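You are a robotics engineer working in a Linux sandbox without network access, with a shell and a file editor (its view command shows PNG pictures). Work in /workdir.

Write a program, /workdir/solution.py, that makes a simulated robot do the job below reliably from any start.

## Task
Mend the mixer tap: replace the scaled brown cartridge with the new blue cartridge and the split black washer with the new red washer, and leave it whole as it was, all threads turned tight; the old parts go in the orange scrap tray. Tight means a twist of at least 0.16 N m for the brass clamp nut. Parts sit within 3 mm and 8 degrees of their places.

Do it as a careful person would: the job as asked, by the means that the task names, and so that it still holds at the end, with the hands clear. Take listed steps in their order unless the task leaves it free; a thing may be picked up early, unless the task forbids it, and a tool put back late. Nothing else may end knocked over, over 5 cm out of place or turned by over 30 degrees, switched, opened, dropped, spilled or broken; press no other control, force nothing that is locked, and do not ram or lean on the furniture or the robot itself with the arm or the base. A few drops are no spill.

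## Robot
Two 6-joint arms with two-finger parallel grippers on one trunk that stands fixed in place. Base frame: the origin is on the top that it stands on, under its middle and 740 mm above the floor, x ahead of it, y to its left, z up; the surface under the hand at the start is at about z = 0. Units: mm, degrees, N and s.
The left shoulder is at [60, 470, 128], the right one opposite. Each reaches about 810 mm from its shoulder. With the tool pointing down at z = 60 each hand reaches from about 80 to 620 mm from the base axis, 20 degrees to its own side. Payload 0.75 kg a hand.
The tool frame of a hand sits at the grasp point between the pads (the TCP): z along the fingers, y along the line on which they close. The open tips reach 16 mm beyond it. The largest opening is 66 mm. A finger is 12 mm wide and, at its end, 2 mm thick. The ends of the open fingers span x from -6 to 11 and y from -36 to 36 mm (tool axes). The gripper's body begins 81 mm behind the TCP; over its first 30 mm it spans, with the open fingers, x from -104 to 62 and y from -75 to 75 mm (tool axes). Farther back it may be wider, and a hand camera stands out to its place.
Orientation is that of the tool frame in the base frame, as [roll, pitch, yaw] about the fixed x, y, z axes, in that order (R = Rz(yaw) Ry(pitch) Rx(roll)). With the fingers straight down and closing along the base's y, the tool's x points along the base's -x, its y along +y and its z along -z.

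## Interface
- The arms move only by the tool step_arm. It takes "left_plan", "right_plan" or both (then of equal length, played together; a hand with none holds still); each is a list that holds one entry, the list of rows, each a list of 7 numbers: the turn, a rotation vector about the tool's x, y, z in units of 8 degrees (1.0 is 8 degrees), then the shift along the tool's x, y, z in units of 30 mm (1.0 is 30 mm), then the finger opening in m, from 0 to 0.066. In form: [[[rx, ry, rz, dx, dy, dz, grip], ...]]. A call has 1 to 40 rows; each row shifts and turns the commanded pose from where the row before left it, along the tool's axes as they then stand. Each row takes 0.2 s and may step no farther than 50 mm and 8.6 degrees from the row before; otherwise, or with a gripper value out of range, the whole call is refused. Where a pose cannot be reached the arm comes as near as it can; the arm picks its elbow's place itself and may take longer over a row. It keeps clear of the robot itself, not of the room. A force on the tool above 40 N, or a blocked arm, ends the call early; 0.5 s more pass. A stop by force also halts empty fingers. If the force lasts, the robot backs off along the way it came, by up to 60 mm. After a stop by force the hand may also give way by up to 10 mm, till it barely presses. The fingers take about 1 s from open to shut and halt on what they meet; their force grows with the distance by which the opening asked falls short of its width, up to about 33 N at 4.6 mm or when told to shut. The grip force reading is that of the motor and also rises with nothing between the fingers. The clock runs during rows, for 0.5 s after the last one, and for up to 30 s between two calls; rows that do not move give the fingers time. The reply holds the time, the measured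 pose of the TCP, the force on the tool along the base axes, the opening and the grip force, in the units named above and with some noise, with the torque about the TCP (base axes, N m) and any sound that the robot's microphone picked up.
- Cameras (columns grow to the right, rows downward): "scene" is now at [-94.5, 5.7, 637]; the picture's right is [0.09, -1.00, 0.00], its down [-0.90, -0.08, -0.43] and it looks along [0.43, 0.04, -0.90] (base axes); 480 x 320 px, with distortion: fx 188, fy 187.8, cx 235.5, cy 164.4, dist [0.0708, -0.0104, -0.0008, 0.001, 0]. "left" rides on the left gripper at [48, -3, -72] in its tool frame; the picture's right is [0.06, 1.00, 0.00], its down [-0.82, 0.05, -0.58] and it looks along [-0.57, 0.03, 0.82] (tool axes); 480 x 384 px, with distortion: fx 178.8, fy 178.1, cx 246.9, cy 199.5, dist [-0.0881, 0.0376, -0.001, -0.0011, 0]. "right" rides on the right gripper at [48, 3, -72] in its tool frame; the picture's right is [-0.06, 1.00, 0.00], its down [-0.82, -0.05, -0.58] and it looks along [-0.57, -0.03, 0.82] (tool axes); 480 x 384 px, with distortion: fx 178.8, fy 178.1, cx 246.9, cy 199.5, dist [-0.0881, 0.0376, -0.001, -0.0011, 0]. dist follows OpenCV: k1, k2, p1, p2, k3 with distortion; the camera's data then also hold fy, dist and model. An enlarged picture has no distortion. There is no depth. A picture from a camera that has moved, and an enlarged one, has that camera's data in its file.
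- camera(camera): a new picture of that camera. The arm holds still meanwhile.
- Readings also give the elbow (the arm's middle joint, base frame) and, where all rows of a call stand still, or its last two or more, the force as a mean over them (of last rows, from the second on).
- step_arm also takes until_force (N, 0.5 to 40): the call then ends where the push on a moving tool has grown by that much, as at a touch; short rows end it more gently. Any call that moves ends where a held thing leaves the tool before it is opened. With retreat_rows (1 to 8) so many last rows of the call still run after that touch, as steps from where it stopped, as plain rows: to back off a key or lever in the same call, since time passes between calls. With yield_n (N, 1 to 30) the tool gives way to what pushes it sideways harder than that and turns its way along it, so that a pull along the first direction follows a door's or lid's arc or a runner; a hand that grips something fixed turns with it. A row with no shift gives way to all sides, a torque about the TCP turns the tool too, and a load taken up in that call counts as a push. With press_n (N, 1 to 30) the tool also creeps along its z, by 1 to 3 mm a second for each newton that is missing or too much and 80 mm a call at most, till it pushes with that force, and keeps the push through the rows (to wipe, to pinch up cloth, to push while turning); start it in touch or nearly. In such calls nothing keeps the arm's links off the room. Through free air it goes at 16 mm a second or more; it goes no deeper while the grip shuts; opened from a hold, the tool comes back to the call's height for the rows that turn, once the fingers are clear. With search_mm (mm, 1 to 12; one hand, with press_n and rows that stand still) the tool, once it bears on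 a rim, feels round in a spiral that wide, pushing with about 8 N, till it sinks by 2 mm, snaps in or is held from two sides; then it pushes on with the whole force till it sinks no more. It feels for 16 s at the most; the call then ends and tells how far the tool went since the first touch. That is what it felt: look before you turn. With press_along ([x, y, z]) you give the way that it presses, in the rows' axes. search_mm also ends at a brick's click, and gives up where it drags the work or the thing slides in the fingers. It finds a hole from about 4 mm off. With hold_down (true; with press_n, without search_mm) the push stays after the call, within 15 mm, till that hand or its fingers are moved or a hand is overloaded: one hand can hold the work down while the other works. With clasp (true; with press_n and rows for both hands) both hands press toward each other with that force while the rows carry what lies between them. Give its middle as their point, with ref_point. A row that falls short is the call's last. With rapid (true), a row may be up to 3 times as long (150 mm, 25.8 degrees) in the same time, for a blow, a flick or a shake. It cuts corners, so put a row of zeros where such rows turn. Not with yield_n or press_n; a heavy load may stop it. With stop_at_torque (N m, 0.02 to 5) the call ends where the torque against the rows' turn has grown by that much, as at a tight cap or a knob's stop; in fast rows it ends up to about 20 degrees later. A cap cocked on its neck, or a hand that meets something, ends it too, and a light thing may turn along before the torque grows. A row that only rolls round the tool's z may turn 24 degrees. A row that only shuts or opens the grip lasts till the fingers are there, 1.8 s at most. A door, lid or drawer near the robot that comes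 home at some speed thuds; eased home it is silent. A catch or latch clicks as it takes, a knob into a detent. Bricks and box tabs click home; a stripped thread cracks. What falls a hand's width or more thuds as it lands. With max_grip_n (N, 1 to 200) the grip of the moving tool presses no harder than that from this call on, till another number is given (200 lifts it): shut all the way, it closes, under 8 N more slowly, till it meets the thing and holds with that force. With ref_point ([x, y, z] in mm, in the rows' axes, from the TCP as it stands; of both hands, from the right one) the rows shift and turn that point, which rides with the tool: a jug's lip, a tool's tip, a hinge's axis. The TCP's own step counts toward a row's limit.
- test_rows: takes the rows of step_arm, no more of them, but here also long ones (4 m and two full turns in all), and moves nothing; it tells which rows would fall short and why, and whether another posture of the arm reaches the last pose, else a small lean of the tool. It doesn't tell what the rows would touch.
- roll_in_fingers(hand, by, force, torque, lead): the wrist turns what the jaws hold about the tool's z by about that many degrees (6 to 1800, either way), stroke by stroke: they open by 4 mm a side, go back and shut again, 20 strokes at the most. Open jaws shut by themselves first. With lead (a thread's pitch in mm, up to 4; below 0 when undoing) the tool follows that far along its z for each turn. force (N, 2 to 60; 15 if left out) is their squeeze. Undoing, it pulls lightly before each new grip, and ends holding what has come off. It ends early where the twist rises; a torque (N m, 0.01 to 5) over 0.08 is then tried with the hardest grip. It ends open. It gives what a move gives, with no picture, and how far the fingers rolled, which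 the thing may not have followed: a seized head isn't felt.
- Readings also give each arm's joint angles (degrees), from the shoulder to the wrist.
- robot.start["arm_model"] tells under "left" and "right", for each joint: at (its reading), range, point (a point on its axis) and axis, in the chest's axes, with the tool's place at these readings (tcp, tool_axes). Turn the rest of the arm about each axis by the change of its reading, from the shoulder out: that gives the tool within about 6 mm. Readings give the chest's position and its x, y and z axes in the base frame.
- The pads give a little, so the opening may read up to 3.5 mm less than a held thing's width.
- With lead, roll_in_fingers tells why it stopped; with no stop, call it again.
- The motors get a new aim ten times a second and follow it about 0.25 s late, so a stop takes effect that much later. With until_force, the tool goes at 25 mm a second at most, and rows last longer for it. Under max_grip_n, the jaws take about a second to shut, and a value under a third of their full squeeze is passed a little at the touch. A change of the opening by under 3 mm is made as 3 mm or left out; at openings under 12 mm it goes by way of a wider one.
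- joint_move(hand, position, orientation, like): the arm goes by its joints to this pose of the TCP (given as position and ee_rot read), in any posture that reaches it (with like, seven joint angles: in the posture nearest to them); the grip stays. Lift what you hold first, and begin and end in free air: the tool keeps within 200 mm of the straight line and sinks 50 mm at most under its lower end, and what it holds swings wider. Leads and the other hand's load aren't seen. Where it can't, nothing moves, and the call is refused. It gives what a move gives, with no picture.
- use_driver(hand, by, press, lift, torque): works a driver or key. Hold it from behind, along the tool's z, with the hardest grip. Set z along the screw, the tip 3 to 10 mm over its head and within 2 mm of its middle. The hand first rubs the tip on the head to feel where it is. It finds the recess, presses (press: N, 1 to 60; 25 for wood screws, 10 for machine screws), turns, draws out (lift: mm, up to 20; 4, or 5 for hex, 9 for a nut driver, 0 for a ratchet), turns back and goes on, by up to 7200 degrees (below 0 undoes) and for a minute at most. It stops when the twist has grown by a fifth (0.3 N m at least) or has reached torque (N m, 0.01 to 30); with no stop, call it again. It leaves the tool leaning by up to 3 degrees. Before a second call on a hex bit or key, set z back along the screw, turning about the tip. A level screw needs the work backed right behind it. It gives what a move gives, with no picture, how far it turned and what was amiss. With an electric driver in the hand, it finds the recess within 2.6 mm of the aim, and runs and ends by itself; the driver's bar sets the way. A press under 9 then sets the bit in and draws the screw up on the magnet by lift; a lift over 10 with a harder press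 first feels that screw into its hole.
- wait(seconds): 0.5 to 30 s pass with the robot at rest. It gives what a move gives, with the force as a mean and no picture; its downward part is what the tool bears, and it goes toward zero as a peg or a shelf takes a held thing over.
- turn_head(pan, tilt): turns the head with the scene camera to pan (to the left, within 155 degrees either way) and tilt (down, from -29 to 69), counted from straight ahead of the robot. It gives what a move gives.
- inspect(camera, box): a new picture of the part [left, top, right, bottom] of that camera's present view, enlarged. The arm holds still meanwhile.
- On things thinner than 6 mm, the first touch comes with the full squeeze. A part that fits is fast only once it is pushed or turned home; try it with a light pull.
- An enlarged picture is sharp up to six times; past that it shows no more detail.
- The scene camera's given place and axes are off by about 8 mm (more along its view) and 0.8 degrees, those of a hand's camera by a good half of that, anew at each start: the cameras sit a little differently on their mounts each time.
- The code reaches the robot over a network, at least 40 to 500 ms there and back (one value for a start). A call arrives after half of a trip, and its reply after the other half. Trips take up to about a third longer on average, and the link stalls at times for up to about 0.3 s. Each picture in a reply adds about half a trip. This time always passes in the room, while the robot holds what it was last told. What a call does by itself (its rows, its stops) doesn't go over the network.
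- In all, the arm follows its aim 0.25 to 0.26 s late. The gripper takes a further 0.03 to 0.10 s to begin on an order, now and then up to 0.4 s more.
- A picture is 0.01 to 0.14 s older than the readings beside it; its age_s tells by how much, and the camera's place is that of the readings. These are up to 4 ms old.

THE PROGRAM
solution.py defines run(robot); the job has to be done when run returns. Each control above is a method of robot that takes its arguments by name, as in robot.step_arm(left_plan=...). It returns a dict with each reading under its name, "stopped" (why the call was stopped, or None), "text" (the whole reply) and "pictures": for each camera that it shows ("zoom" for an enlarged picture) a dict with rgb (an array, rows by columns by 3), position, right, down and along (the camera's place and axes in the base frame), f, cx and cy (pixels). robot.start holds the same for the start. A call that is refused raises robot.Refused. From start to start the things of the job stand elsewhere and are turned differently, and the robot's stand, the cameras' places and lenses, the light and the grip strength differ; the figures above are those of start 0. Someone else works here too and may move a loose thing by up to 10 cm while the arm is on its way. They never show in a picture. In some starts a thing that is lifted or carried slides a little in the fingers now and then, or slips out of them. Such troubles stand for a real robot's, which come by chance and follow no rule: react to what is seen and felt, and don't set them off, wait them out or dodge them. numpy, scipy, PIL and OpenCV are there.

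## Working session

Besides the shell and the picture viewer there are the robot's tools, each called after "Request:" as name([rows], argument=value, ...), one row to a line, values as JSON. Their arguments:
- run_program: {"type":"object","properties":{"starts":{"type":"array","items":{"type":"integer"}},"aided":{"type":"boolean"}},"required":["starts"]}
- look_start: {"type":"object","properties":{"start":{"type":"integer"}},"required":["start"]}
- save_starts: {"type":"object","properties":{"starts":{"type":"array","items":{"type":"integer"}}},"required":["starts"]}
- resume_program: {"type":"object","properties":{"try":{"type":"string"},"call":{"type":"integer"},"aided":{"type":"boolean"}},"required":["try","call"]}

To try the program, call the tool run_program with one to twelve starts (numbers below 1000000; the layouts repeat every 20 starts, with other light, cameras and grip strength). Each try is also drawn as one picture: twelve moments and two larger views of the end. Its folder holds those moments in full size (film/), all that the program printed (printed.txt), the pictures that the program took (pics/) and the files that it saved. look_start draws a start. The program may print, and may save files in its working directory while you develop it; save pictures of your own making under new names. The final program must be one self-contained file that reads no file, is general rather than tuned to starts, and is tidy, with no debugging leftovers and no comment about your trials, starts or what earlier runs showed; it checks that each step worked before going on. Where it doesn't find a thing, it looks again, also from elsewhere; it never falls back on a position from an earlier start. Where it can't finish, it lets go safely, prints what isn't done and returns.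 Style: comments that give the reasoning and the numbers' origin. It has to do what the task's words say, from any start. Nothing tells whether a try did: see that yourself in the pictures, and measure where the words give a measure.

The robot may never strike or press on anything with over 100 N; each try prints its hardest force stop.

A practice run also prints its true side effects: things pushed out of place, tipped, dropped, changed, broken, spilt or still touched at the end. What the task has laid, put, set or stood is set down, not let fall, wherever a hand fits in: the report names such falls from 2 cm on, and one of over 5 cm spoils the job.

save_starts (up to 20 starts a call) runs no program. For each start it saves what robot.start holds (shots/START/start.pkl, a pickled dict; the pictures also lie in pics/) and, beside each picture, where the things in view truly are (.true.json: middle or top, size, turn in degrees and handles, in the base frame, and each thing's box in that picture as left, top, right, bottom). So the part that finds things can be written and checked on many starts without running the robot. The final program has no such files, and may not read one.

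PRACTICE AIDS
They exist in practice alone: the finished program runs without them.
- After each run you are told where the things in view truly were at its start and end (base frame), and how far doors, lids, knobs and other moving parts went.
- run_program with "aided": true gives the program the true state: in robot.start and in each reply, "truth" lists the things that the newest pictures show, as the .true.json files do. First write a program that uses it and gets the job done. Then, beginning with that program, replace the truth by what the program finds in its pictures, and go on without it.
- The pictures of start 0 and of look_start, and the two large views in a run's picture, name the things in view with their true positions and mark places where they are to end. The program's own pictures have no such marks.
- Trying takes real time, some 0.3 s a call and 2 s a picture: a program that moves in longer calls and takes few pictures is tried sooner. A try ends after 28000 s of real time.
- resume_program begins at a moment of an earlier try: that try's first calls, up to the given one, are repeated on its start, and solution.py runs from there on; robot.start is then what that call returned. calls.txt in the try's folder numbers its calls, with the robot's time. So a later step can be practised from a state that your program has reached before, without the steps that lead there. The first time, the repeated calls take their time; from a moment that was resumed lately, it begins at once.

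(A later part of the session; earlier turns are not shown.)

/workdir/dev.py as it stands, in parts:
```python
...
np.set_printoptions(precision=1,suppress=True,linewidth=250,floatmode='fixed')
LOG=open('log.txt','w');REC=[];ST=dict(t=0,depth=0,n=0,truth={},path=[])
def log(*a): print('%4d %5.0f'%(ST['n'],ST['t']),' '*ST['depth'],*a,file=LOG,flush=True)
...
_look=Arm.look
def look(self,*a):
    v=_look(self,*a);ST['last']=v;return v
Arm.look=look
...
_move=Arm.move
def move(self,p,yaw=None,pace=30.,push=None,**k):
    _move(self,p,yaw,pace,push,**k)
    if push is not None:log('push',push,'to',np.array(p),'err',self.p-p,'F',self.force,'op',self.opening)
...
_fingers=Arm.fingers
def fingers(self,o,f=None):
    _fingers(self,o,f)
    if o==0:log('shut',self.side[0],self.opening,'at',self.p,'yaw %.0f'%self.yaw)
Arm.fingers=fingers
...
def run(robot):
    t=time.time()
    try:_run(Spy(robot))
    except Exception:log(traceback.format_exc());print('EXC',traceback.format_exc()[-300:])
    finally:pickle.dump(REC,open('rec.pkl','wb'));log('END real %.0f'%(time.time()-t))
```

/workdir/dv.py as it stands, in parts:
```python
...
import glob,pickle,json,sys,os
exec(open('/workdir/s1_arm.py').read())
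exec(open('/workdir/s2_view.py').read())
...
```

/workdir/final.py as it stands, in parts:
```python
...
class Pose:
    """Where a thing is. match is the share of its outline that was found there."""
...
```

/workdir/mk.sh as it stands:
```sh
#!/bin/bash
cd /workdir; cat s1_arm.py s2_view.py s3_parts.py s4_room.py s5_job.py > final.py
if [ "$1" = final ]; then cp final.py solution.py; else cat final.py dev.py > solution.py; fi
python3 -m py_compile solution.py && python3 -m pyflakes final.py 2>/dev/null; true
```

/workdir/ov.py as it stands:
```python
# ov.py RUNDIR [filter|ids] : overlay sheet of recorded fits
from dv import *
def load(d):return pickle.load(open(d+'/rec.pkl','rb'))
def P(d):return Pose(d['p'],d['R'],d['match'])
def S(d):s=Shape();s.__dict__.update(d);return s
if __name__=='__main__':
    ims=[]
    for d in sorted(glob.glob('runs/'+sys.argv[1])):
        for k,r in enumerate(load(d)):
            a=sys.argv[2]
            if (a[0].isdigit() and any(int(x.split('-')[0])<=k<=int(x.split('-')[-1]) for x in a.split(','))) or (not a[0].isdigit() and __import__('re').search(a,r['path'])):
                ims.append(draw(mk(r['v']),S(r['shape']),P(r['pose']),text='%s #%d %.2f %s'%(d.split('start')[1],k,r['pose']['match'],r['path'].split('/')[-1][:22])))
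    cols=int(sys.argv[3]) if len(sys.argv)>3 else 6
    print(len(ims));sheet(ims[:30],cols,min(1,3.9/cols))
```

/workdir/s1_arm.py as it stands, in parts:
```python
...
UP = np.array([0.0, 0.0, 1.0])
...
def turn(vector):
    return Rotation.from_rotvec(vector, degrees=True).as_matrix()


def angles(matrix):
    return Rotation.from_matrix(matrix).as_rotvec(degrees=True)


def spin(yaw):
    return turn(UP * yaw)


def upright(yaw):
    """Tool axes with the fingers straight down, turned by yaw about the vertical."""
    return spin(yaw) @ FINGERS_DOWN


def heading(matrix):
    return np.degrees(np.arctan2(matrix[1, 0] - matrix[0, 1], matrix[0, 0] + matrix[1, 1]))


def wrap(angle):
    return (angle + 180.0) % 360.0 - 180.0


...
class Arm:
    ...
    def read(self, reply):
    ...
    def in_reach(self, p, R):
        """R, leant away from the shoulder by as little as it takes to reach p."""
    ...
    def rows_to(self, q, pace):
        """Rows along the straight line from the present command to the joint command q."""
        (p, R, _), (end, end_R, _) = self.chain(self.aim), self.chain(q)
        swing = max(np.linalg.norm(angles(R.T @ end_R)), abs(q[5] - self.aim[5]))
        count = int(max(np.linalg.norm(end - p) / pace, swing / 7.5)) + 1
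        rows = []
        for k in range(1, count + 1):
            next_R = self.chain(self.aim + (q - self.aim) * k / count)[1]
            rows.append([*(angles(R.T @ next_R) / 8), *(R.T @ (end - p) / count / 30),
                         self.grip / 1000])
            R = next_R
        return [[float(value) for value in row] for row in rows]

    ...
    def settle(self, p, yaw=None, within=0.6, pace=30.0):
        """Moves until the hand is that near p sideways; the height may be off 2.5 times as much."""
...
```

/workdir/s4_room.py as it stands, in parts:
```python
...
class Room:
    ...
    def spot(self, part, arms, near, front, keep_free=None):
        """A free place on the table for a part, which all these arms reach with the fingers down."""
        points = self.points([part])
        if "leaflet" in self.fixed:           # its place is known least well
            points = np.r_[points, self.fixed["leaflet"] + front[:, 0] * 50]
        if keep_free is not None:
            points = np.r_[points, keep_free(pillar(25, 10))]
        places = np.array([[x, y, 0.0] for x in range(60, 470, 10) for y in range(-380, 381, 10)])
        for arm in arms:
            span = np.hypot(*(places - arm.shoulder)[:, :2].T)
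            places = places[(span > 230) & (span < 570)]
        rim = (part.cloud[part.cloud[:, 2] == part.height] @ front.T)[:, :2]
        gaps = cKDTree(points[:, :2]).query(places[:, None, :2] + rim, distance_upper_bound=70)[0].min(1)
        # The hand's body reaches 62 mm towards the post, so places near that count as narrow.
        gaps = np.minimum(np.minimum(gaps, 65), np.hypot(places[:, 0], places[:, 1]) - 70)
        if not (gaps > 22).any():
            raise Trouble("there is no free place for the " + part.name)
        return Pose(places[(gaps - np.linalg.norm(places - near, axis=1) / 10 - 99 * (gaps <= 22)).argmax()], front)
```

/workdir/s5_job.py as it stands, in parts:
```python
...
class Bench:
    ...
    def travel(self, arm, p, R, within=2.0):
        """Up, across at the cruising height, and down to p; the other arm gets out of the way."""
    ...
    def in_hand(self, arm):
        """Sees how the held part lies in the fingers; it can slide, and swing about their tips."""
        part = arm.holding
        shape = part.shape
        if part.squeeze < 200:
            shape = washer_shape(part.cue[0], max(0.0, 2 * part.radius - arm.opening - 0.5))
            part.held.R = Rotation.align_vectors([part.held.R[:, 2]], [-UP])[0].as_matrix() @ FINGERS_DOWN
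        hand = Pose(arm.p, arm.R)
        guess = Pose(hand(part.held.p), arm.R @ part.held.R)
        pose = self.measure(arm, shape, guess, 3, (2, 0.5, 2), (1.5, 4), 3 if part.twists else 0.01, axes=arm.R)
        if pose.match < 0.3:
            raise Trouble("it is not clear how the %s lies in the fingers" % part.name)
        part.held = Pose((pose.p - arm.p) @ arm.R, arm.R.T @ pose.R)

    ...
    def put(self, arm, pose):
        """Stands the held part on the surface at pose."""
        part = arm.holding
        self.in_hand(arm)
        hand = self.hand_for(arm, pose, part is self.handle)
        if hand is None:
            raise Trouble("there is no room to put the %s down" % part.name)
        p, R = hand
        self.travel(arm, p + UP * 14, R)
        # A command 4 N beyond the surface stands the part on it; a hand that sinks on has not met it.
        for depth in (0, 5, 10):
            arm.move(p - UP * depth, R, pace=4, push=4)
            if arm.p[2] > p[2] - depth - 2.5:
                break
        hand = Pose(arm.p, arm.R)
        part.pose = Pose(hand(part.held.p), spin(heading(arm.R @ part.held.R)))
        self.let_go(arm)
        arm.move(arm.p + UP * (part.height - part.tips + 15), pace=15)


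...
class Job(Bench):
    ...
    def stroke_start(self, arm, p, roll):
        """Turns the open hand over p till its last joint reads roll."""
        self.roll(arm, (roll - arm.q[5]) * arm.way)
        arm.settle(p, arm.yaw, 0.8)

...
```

Request:
run_program(starts=[0], aided=true)

```text
start 0: the program ran to its end; ended at 215 s after 149 calls; force stops 0; side effects: none; picture: runs/024_start0/film.png
truly, at the start (base frame, mm): new blue cartridge middle [202.0, -143.0, 41.0], turned 46.0 degrees; new red washer middle [108.0, -177.0, 4.0], turned 168.0 degrees; chrome shroud middle [230.0, 0.0, 108.0], turned -90.0 degrees; mixer handle middle [199.0, 0.0, 145.0], turned -90.0 degrees; scrap tray top [151.0, 247.0, 4.0], turned -124.0 degrees; leaflet middle [530.0, -131.0, 133.0], turned -79.0 degrees; orange scrap tray middle [151.0, 247.0, 13.0], turned -124.0 degrees
truly, at the end (base frame, mm): new blue cartridge middle [202.0, -143.0, 41.0], turned 46.0 degrees; new red washer middle [108.0, -177.0, 4.0], turned 168.0 degrees; brass clamp nut middle [82.0, -88.0, 19.0], turned 45.0 degrees; chrome shroud middle [310.0, -145.0, 22.0], turned -90.0 degrees; mixer handle middle [228.0, -237.0, 11.0], turned -90.0 degrees; scaled brown cartridge middle [228.0, 0.0, 107.0], turned -90.0 degrees; split black washer middle [230.0, 0.0, 120.0], turned -90.0 degrees; scrap tray top [151.0, 247.0, 4.0], turned -124.0 degrees; orange scrap tray middle [151.0, 247.0, 13.0], turned -124.0 degrees; leaflet middle [530.0, -131.0, 133.0], turned -79.0 degrees
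EXC **k);ST['n']+=1;ST['t']=r.get('time_s',ST['t'])
           ~~~~~~~~~~~~^^
Refused: row 1 steps farther than a row can; nothing moved
```

```bash
cd /workdir && cut -c1-170 runs/024_start0/log.txt | head -150; python3 ov.py 024_start0 0-40
```

```text
   0     0  > survey
   0     0   > rest r
   1     2   > rest l
   4     6       T new blue cartridge [202.0, -143.0, 41.0] y 46.0 t 0 [0.0, 82.0]
   4     6       T new red washer [108.0, -177.0, 4.0] y 168.0 t 0 [0.0, 8.0]
   4     6       T chrome shroud [230.0, 0.0, 108.0] y -90.0 t 0 [86.0, 131.0]
   4     6       T mixer handle [199.0, 0.0, 145.0] y -90.0 t 0 [135.0, 156.0]
   4     6       T orange scrap tray [151.0, 247.0, 13.0] y -124.0 t 0 [0.0, 25.0]
   4     6       T leaflet [530.0, -131.0, 133.0] y -79.0 t 0 [0.0, 265.0]
   5     6   > check_camera l
   7     7    fit#0 s1.00 P[197.3 341.6 245.3] y-86 t178.9 m1.00 d [0.4 0.6 0.2] rot [-0.1 -0.3 -0.5]
   7     7   > check_wrist l P[235.1  -4.2   0.0] y-179 t0.0 m0.00
  17    22   < check_wrist 0.04
  17    22   > check_camera r
  19    24    fit#1 s1.00 P[ 184.3 -344.4  248.5] y175 t179.2 m1.00 d [-0.3  0.2  0.9] rot [0.0 0.1 0.2]
  19    24   > check_wrist r P[235.1  -4.2   0.0] y-179 t0.0 m0.00
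  19    24    > rest l
  30    42   < check_wrist 0.19
  30    42   > rest r
  33    46   search#2 P[ 449.8 -146.8   -6.4] y-172 t0.0 m0.95
  33    46   search#3 P[ 442.4 -148.4   -6.4] y-169 t0.0 m0.92
  33    46  > park handle
  33    46   > see_on_tap r  135 156
  38    52    fit#4 s0.63 P[231.5  -2.9 132.0] y179 t0.6 m0.76 d [-1.1  1.0  3.4] rot [-0.1 -0.6 -0.2]
  38    52   < see_on_tap P[231.5  -2.9 132.0] y179 t0.6 m0.76
  38    52   > pull_off r handle P[231.5  -2.9 132.0] y179 t0.6 m0.76 3
  42    56    > grip r handle P[231.5  -2.9 132.0] y179 t0.6 m0.76
  43    58     shut r 42.8 at [235.6  -3.2 149.3] yaw -1
  44    60    HEARD heard: pop
  44    60   > put r P[ 260.0 -240.0    0.0] y180 t0.0 m0.00
  44    60    > in_hand r
  45    60         T mixer handle [199.0, 0.0, 166.0] y -90.0 t 0 [156.0, 177.0]
  45    60     fit#5 s0.82 P[232.5  -2.9 152.4] y180 t1.6 m0.94 d [ 1.5  0.2 -0.3] rot [-0.3 -1.3  0.3]
  50    68    push 4 to [ 263.5 -240.1   17.8] err [-0.7 -0.5 -1.1] F [1.2 1.3 8.3] op 42.8
  50    68    > let_go r
  51    69     push 0 to [ 262.8 -240.6   16.7] err [ 0.0  0.0 -0.1] F [-1.4  0.6  5.6] op 42.8
  53    71  > park shroud
  53    71   > see_on_tap r  86 148
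  59    78        T brass clamp nut [230.0, 0.0, 108.0] y -90.0 t 0 [89.0, 127.0]
  59    78        T mixer handle [228.0, -237.0, 11.0] y -90.0 t 0 [0.0, 21.0]
  59    78        T scaled brown cartridge [229.0, 0.0, 107.0] y -90.0 t 0 [66.0, 148.0]
  59    78        T split black washer [230.0, 0.0, 120.0] y -90.0 t 0 [116.0, 124.0]
  59    78    fit#6 s0.56 P[231.2  -3.5  84.8] y180 t0.7 m0.87 d [-1.4  0.4  5.2] rot [-0.5  0.4  0.0]
  59    78   < see_on_tap P[231.2  -3.5  84.8] y180 t0.7 m0.87
  59    78   > pull_off r shroud P[231.2  -3.5  84.8] y180 t0.7 m0.87 12
  66    85    > grip r shroud P[231.2  -3.5  84.8] y180 t0.7 m0.87
  67    87     shut r 50.0 at [235.2  -3.7 113.9] yaw 0
  68    90    HEARD heard: pop
  70    92   > put r P[ 310.0 -150.0    0.0] y180 t0.0 m0.00
  70    92    > in_hand r
  71    92         T chrome shroud [231.0, -1.0, 180.0] y -90.0 t 1 [158.0, 203.0]
  71    92     fit#7 s0.57 P[232.5  -3.9 155.8] y179 t0.2 m0.85 d [ 1.3  0.3 -1.8] rot [ 0.2 -0.3 -0.0]
  76   100    push 4 to [ 313.2 -150.1   29.8] err [ 0.7  0.8 -0.2] F [ 1.7  0.7 12.3] op 50.0
  76   100    > let_go r
  77   100     push 0 to [ 313.9 -149.3   29.6] err [ 0.0  0.1 -0.1] F [-6.9 -8.4  4.1] op 50.0
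  79   103  > park nut
  79   103   > see_on_tap r  88.50 148
  85   110        T chrome shroud [310.0, -145.0, 22.0] y -90.0 t 0 [0.0, 45.0]
  85   110    fit#8 s0.40 P[230.5  -3.2  89.5] y180 t0.2 m0.64 d [-2.1  0.7  7.4] rot [-0.1 -0.2  0.0]
  85   110   < see_on_tap P[230.5  -3.2  89.5] y180 t0.2 m0.64
  85   110   > pull_off r nut P[230.5  -3.2  89.5] y180 t0.2 m0.64 9
  88   113    > unscrew r [231.5  -3.2 114.5] P[230.5  -3.2  89.5] y180 t0.2 m0.64
  91   116     > grip r nut P[230.5  -3.2  89.5] y180 t0.2 m0.64
  92   118      shut r 42.6 at [233.0  -3.2 115.4] yaw -61
  93   121     roll -270 twist -0.08 p [233.8  -3.5 116.9] F [ 1.4  3.7 -2.6] q5 -135.2 aim -135.8 op 42.6
  93   121     > let_go r
  94   122      push 0 to [233.8  -3.5 116.9] err [0.0 0.1 0.0] F [ 1.3  2.7 -1.2] op 42.6
 104   134     > grip r nut P[230.5  -3.2  89.5] y180 t0.2 m0.64
 105   136      shut r 42.7 at [232.7  -2.5 112.4] yaw -61
 106   139     roll -270 twist -0.09 p [234.7  -3.1 112.8] F [3.7 5.0 5.3] q5 -134.8 aim -135.5 op 42.6
 106   139     > let_go r
 107   140      push 0 to [234.7  -3.1 112.8] err [0.0 0.0 0.0] F [1.0 1.0 5.9] op 42.6
 110   146     > grip r nut P[230.5  -3.2  89.5] y180 t0.2 m0.64
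 111   147      shut r 42.7 at [232.5  -2.5 114.1] yaw -62
 112   151     roll -270 twist -0.06 p [234.7  -3.0 114.8] F [ 3.0  3.8 -0.3] q5 -133.8 aim -134.4 op 42.6
 112   151     > let_go r
 113   152      push 0 to [234.7  -3.0 114.8] err [0.0 0.1 0.0] F [ 2.0  5.6 -0.2] op 42.6
 116   157     > grip r nut P[230.5  -3.2  89.5] y180 t0.2 m0.64
 117   159      shut r 42.7 at [233.2  -3.4 114.3] yaw -61
 118   162     roll -270 twist -0.07 p [233.6  -3.7 114.9] F [-1.0 -4.3  2.3] q5 -134.4 aim -134.8 op 42.7
 118   162     > let_go r
 119   163      push 0 to [233.6  -3.7 114.9] err [0.0 0.0 0.1] F [ -4.1 -12.0   1.0] op 42.7
 122   168     > grip r nut P[230.5  -3.2  89.5] y180 t0.2 m0.64
 123   170      shut r 42.7 at [233.0  -3.1 113.2] yaw -62
 124   174     roll -270 twist 0.0 p [233.8  -3.9 114.6] F [ 3.7  8.8 -0.2] q5 -134.3 aim -134.7 op 42.7
 126   177     > let_go r
 127   178      push 0 to [232.3  -2.4 118.3] err [0.0 0.0 0.0] F [2.2 4.8 9.3] op 42.7
 131   188     > grip r nut P[230.5  -3.2  94.5] y180 t0.2 m0.00
 132   189      shut r 42.7 at [231.5  -3.1 115.9] yaw -0
 135   194   > put r P[ 90.0 -90.0   0.0] y180 t0.0 m0.00
 135   194    > in_hand r
 136   194         T brass clamp nut [228.0, 1.0, 183.0] y -179.0 t 7 [161.0, 206.0]
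 136   194         T scaled brown cartridge [228.0, 0.0, 107.0] y -90.0 t 0 [66.0, 148.0]
 136   194     fit#9 s0.44 P[229.9  -2.2 163.5] y-180 t6.7 m0.68 d [0.4 0.0 0.4] rot [-0.9 -6.1 -0.0]
 142   207    push 4 to [ 87.8 -91.7  21.1] err [-0.6 -0.9 -0.1] F [-0.8  0.0 11.6] op 42.6
 142   207    > let_go r
 143   208     push 0 to [ 87.2 -92.6  21.0] err [ 0.0  0.0 -0.1] F [-0.5 -0.8  4.2] op 42.6
 145   211  > scrap old washer 1
 145   211   > see_on_tap l  66 148
 146   212    > rest r
 148   214     !! rest Refused row 1 steps farther than a row can; nothing moved
 148   214    !! see_on_tap Refused row 1 steps farther than a row can; nothing moved
 148   214   !! scrap Refused row 1 steps farther than a row can; nothing moved
 148   214  Traceback (most recent call last):
  File "solution.py", line 1271, in run
    try:_run(Spy(robot))
        ~~~~^^^^^^^^^^^^
  File "solution.py", line 1187, in run
    Job(robot).run()
    ~~~~~~~~~~~~~~^^
  File "solution.py", line 1176, in run
    self.scrap(self.old_washer, 1)
    ~~~~~~~~~~^^^^^^^^^^^^^^^^^^^^
  File "solution.py", line 1208, in g
    try:r=f(self,*a,**k)
          ~^^^^^^^^^^^^^
  File "solution.py", line 1063, in scrap
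    pose = self.see_on_tap(arm, cartridge_shape("brass", 58), 66, 148, shift=(2, 2, 1), yaw=2)
  File "solution.py", line 1208, in g
    try:r=f(self,*a,**k)
          ~^^^^^^^^^^^^^
  File "solution.py", line 1001, in see_on_tap
    self.travel(arm, self.at_tap(arm, max(top + TIP + 8, 150)).p, upright(guess.yaw + 180), 1.5)
    ~~~~~~~~~~~^^^^^^^^^^^^^^^^^^^^^^^^^^^^^^^^^^^^^^^^^^^^^^^^^^^^^^^^^^^^^^^^^^^^^^^^^^^^^^^^^
  File "solution.py", line 708, in travel
    self.rest(self.busy)
    ~~~~~~~~~^^^^^^^^^^^
  File "solution.py", line 1208, in g
    try:r=f(self,*a,**k)
          ~^^^^^^^^^^^^^
  File "solution.py", line 728, in rest
    self.travel(arm, np.array([190.0, np.sign(arm.shoulder[1]) * 340, 250]), upright(0), 6)
    ~~~~~~~~~~~^^^^^^^^^^^^^^^^^^^^^^^^^^^^^^^^^^^^^^^^^^^^^^^^^^^^^^^^^^^^^^^^^^^^^^^^^^^^
  File "solution.py", line 719, in travel
    arm.move(at_height(p, max(z, p[2])), R)
    ~~~~~~~~^^^^^^^^^^^^^^^^^^^^^^^^^^^^^^^
  File "solution.py", line 1239, in move
    _move(self,p,yaw,pace,push,**k)
    ~~~~~^^^^^^^^^^^^^^^^^^^^^^^^^^
  File "solution.py", line 205, in move
    self.send(rows, **options)
    ~~~~~~~~~^^^^^^^^^^^^^^^^^
  File "solution.py", line 156, in send
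    self.read(self.robot.step_arm(**{self.side + "_plan": [rows[:40]]}, **options))
              ~~~~~~~~~~~~~~~~~~~^^^^^^^^^^^^^^^^^^^^^^^^^^^^^^^^^^^^^^^^^^^^^^^^^
  File "solution.py", line 1257, in g
    r=f(**k);ST['n']+=1;ST['t']=r.get('time_s',ST['t'])
           ~~~~~~~~~~~~^^
10
```

View /tmp/m.png

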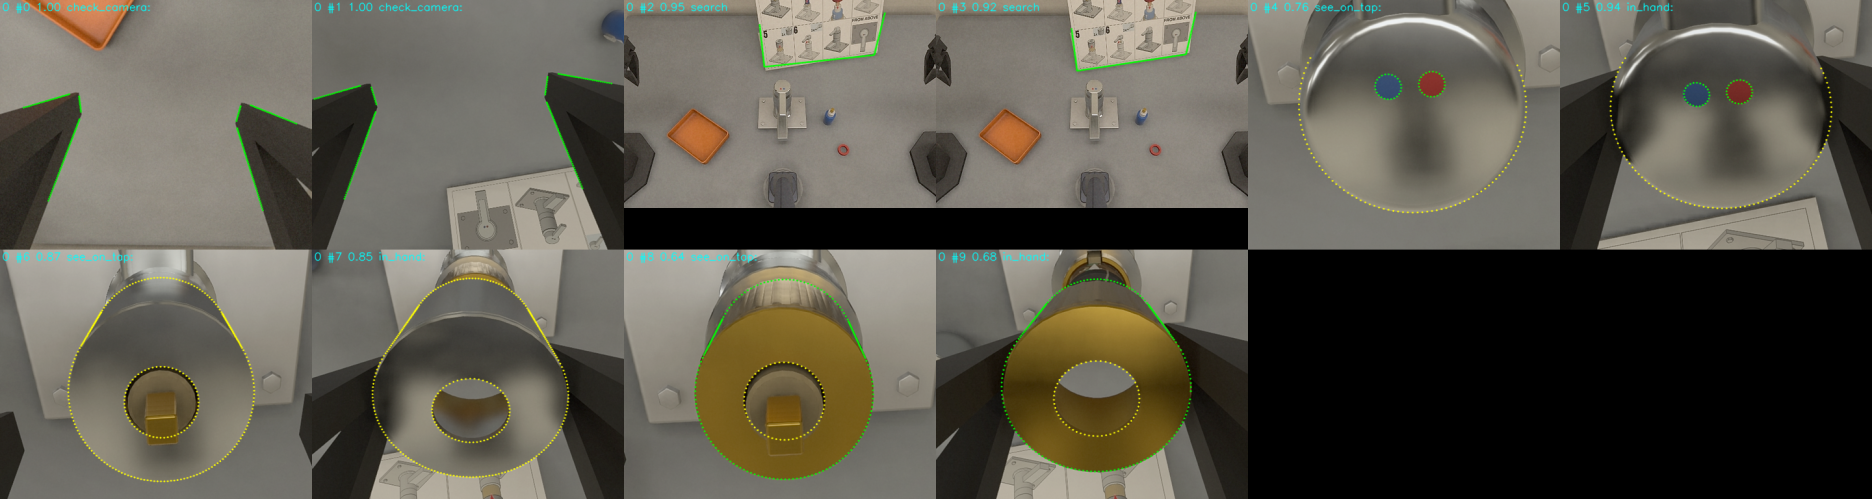

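```bash
cd /workdir && tail -1 runs/024_start0/log.txt && python3 - <<'E'
s=open('/workdir/s1_arm.py').read()
a=s.index("        swing = max(np.linalg.norm");b=s.index("            rows.append([*(angles")
s=s[:a]+'''        # The hand turns the way that the last joint's range allows, which may be the long way.
        rough = (q[0] - self.aim[0] - q[5] + self.aim[5]) * self.way
        swing = rough + wrap(heading(end_R @ R.T) - rough)
        lean, first = angles(spin(-swing) @ end_R @ R.T), R
        count = int(max(np.linalg.norm(end - p) / pace, (abs(swing) + np.linalg.norm(lean)) / 8)) + 1
        rows = []
        for k in range(1, count + 1):
            next_R = spin(swing * k / count) @ turn(lean * k / count) @ first
'''+s[b:]
open('/workdir/s1_arm.py','w').write(s)
s=open('/workdir/s4_room.py').read()
s=s.replace("places[:, 1]) - 70)","places[:, 1]) - 100)").replace("axis=1) / 10 -","axis=1) / 15 -")
open('/workdir/s4_room.py','w').write(s)
s=open('/workdir/s5_job.py').read()
s=s.replace("arm.settle(p, arm.yaw, 0.8)","arm.settle(p, arm.yaw, 1.2)")
open('/workdir/s5_job.py','w').write(s)
E
./mk.sh
```

```text
 148   214  END real 131
```

Request:
run_program(starts=[0], aided=true)

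```text
start 0: the program ran to its end; ended at 247 s after 174 calls; force stops 1, the hardest at 45 N; side effects: none; picture: runs/025_start0/film.png
truly, at the start (base frame, mm): new blue cartridge middle [202.0, -143.0, 41.0], turned 46.0 degrees; new red washer middle [108.0, -177.0, 4.0], turned 168.0 degrees; chrome shroud middle [230.0, 0.0, 108.0], turned -90.0 degrees; mixer handle middle [199.0, 0.0, 145.0], turned -90.0 degrees; scrap tray top [151.0, 247.0, 4.0], turned -124.0 degrees; leaflet middle [530.0, -131.0, 133.0], turned -79.0 degrees; orange scrap tray middle [151.0, 247.0, 13.0], turned -124.0 degrees
truly, at the end (base frame, mm): new blue cartridge middle [202.0, -143.0, 41.0], turned 46.0 degrees; new red washer middle [108.0, -177.0, 4.0], turned 168.0 degrees; brass clamp nut middle [321.0, -156.0, 19.0], turned 177.0 degrees; chrome shroud middle [329.0, -328.0, 22.0], turned -89.0 degrees; mixer handle middle [227.0, -236.0, 11.0], turned -90.0 degrees; scaled brown cartridge middle [229.0, 0.0, 107.0], turned -90.0 degrees; split black washer middle [161.0, 278.0, 8.0], turned -28.0 degrees; scrap tray top [145.0, 249.0, 4.0], turned -124.0 degrees; orange scrap tray middle [145.0, 249.0, 13.0], turned -124.0 degrees; leaflet middle [530.0, -131.0, 133.0], turned -79.0 degrees
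EXC  pose)
    ~~~~~~~~~^^^^^^^^^^^^^^^^^
  File "solution.py", line 1211, in g
    try:r=f(self,*a,**k)
          ~^^^^^^^^^^^^^
  File "solution.py", line 920, in grip
    raise Trouble("the fingers did not close on the " + part.name)
<run_path>.Trouble: the fingers did not close on the old cartridge
```

```bash
cd /workdir && sed -n '/> scrap/,/Traceback/p' runs/025_start0/log.txt | cut -c1-200; python3 ov.py 025_start0 9-40 4; grep -n "" runs/025_start0/calls.txt | tail -28 | cut -c1-150
```

```text
 138   199  > scrap old washer 1
 138   199   > see_on_tap l  66 148
 139   200    > rest r
 144   208    fit#10 s0.71 P[228.9   0.9  65.1] y-179 t0.0 m0.74 d [ 1.0 -0.5 -0.3] rot [-0.0 -0.0  1.2]
 144   208   < see_on_tap P[228.9   0.9  65.1] y-179 t0.0 m0.74
 144   208   > pull_off l old washer P[228.9   0.9 115.1] y-179 t0.0 m0.00 3
 147   211    > grip l old washer P[228.9   0.9 115.1] y-179 t0.0 m0.00
 148   214     shut l 30.6 at [233.4   1.5 129.3] yaw 0
 150   217   > locate l tray
 150   217    > confirm l tray P[146.3 244.2   0.0] y56 t0.0 m16398.75
 153   220         T split black washer [143.0, 245.0, 202.0] y -90.0 t 1 [197.0, 206.0]
 153   220     fit#11 s0.87 P[148.0 249.5   0.8] y56 t0.1 m0.81 d [1.7 5.3 0.8] rot [ 0.1  0.0 -0.5]
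 153   220    < confirm P[148.0 249.5   0.8] y56 t0.1 m0.81
 153   220   > put l P[164.9 274.3   4.9] y0 t0.0 m0.00
 153   220    > in_hand l
 154   220         T split black washer [143.0, 246.0, 202.0] y -90.0 t 1 [197.0, 206.0]
 154   220     fit#12 s0.34 P[138.4 246.0 199.6] y0 t6.5 m0.67 d [-1.8  0.5  4.1] rot [ 0.3 -5.6  0.1]
 158   228    STOP stopped in row 6 (left hand): the force on the tool passed its limit at 45 N (the readings are from after the stop); the commanded pose is now the measured one
 158   228    push 4 to [168.5 280.5  14.4] err [ 0.9 -0.7  6.5] F [-0.4  0.8  6.2] op 30.6
 158   228    > let_go l
 159   228     push 0 to [169.4 279.8  20.9] err [0.1 0.0 0.1] F [0.2 0.0 5.4] op 30.6
 161   231  > scrap old cartridge -1
 161   231   > see_on_tap l  66 148
 167   238        T scaled brown cartridge [229.0, 0.0, 107.0] y -90.0 t 1 [66.0, 148.0]
 167   238        T orange scrap tray [145.0, 249.0, 13.0] y -124.0 t 0 [0.0, 25.0]
 167   238    fit#13 s0.70 P[229.1   1.9  64.4] y179 t0.0 m0.66 d [ 1.2  0.5 -0.9] rot [-0.0 -0.0 -0.0]
 167   238   < see_on_tap P[229.1   1.9  64.4] y179 t0.0 m0.66
 167   238   > pull_off l old cartridge P[229.1   1.9  64.4] y179 t0.0 m0.00 36
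 172   244    > grip l old cartridge P[229.1   1.9  64.4] y179 t0.0 m0.00
 173   245     shut l 35.7 at [232.5   0.9 114.0] yaw -0
 174   246     !! grip Trouble the fingers did not close on the old cartridge
 174   246    !! pull_off Trouble the fingers did not close on the old cartridge
 174   246   !! scrap Trouble the fingers did not close on the old cartridge
 174   246  Traceback (most recent call last):
5
147:147 211.1 s step_arm
148:148 213.5 s step_arm
149:149 215.9 s step_arm
150:150 216.7 s step_arm
151:151 217.6 s step_arm
152:152 220.1 s step_arm
153:153 220.2 s inspect
154:154 220.4 s inspect
155:155 223.0 s step_arm
156:156 224.8 s step_arm
157:157 225.6 s step_arm
158:158 227.5 s step_arm
159:159 228.5 s step_arm
160:160 229.8 s step_arm
161:161 230.8 s step_arm
162:162 232.2 s step_arm
163:163 234.1 s step_arm
164:164 236.7 s step_arm
165:165 237.5 s step_arm
166:166 238.3 s step_arm
167:167 238.4 s inspect
168:168 240.6 s step_arm
169:169 241.6 s step_arm
170:170 242.4 s step_arm
171:171 243.3 s step_arm
172:172 244.1 s step_arm
173:173 245.3 s step_arm
174:174 246.5 s step_arm
```

View /tmp/m.png

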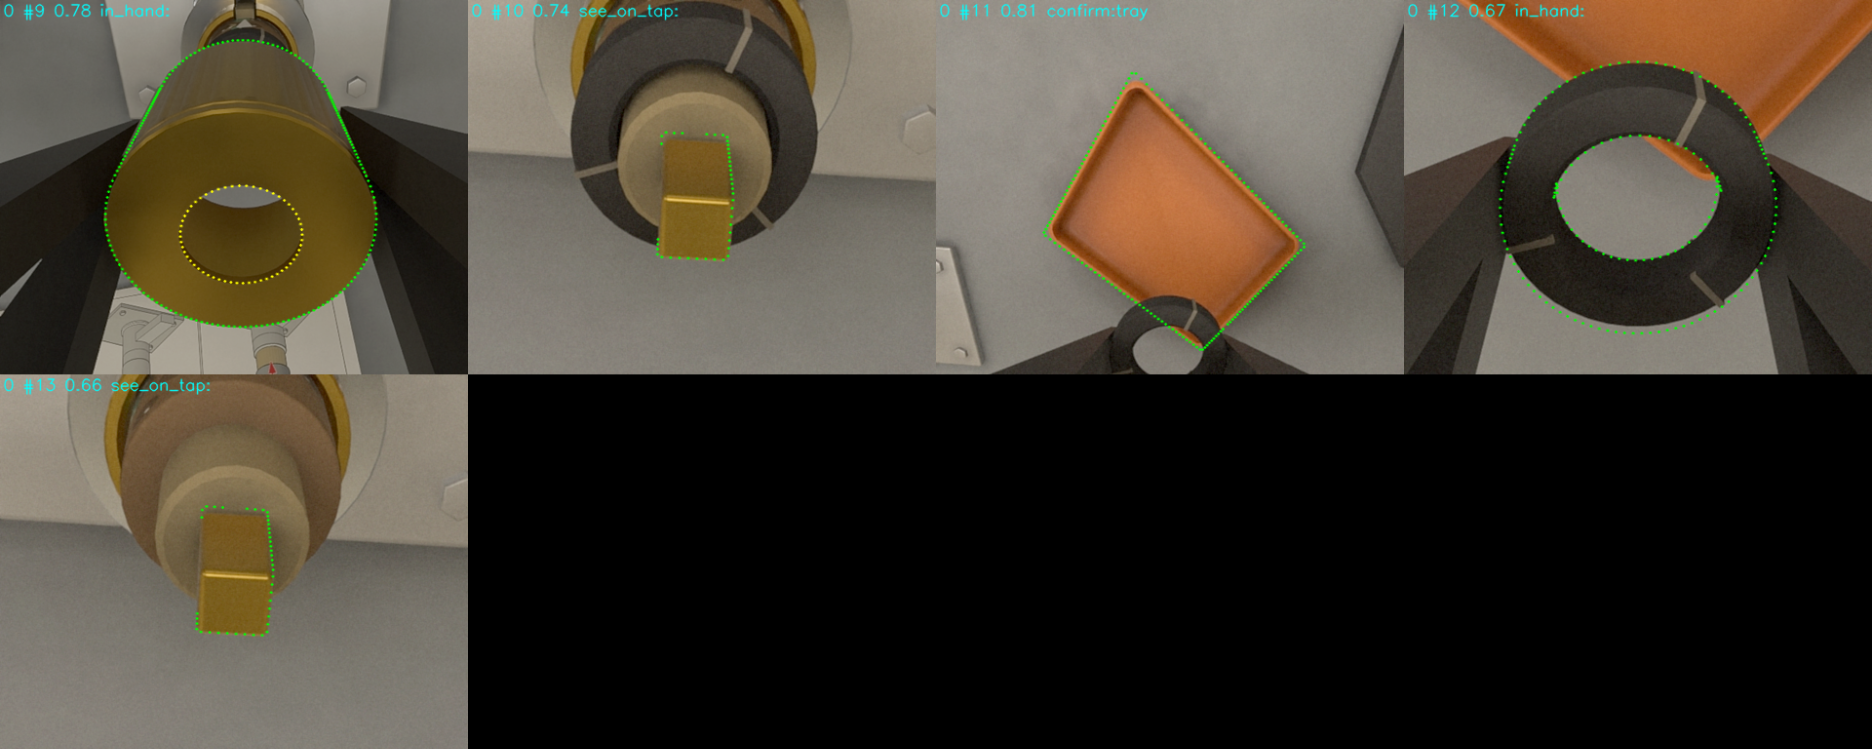

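```bash
cd /workdir && python3 - <<'E'
s=open('dev.py').read()
s=s.replace("""    _move(self,p,yaw,pace,push,**k)
""","""    p0=self.p;_move(self,p,yaw,pace,push,**k)
    R=self.in_reach(np.array(p),upright(yaw) if np.ndim(yaw)==0 else yaw) if yaw is not None else self.R
    print(ST['n'],self.side[0],'to',np.array(p),'d',p-p0,'err',self.p-p,'rot',angles(self.R@R.T),'push',push,'F',self.force,'lag',np.array2string(self.aim-self.q,precision=2),file=MOV,flush=True)
""").replace("LOG=open('log.txt','w');","LOG=open('log.txt','w');MOV=open('moves.txt','w');")
s=s.replace("""    _fingers(self,o,f)
""","""    p0=self.p;_fingers(self,o,f);print(ST['n'],self.side[0],'fingers',o,'drift',self.p-p0,file=MOV,flush=True)
""").replace("""    v=_look(self,*a);""","""    p0=self.p;v=_look(self,*a);print(ST['n'],self.side[0],'look drift',self.p-p0,file=MOV,flush=True);""")
s=s.replace("log(traceback.format_exc());print('EXC',traceback.format_exc()[-300:])","log('Traceback',traceback.format_exc()[-1200:]);print('EXC',traceback.format_exc().split('\\n')[-2])")
open('dev.py','w').write(s)
s=open('s5_job.py').read()
a=s.index("        self.travel(arm, p + UP * 14, R)");b=s.index("        hand = Pose(arm.p, arm.R)\n        part.pose")
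s=s[:a]+'''        self.travel(arm, p + UP * 12, R)
        # Down in steps of 2 mm (8 N where the arm is stiffest), till the hand no longer follows.
        for height in range(4, -13, -2):
            before = arm.p[2]
            arm.move(p + UP * height, R, pace=4, push=0)
            if before - arm.p[2] < 0.8 and arm.p[2] > p[2] + height + 1.5:
                break
'''+s[b:]
open('s5_job.py','w').write(s)
E
./mk.sh
```

```text
(no output)
```

Request:
run_program(starts=[0], aided=true)

```text
start 0: the program ran to its end; ended at 294 s after 210 calls; force stops 0; side effects: none; picture: runs/026_start0/film.png
truly, at the start (base frame, mm): new blue cartridge middle [202.0, -143.0, 41.0], turned 46.0 degrees; new red washer middle [108.0, -177.0, 4.0], turned 168.0 degrees; chrome shroud middle [230.0, 0.0, 108.0], turned -90.0 degrees; mixer handle middle [199.0, 0.0, 145.0], turned -90.0 degrees; scrap tray top [151.0, 247.0, 4.0], turned -124.0 degrees; leaflet middle [530.0, -131.0, 133.0], turned -79.0 degrees; orange scrap tray middle [151.0, 247.0, 13.0], turned -124.0 degrees
truly, at the end (base frame, mm): new blue cartridge middle [202.0, -143.0, 41.0], turned 46.0 degrees; new red washer middle [108.0, -177.0, 4.0], turned 168.0 degrees; brass clamp nut middle [311.0, -146.0, 19.0], turned 179.0 degrees; chrome shroud middle [332.0, -326.0, 22.0], turned -90.0 degrees; mixer handle middle [228.0, -235.0, 11.0], turned -90.0 degrees; scaled brown cartridge middle [134.0, 225.0, 45.0], turned -69.0 degrees; split black washer middle [162.0, 279.0, 8.0], turned -28.0 degrees; orange scrap tray middle [146.0, 251.0, 13.0], turned -123.0 degrees; leaflet middle [530.0, -131.0, 133.0], turned -79.0 degrees
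EXC <run_path>.Trouble: the new cartridge is not in sight
```

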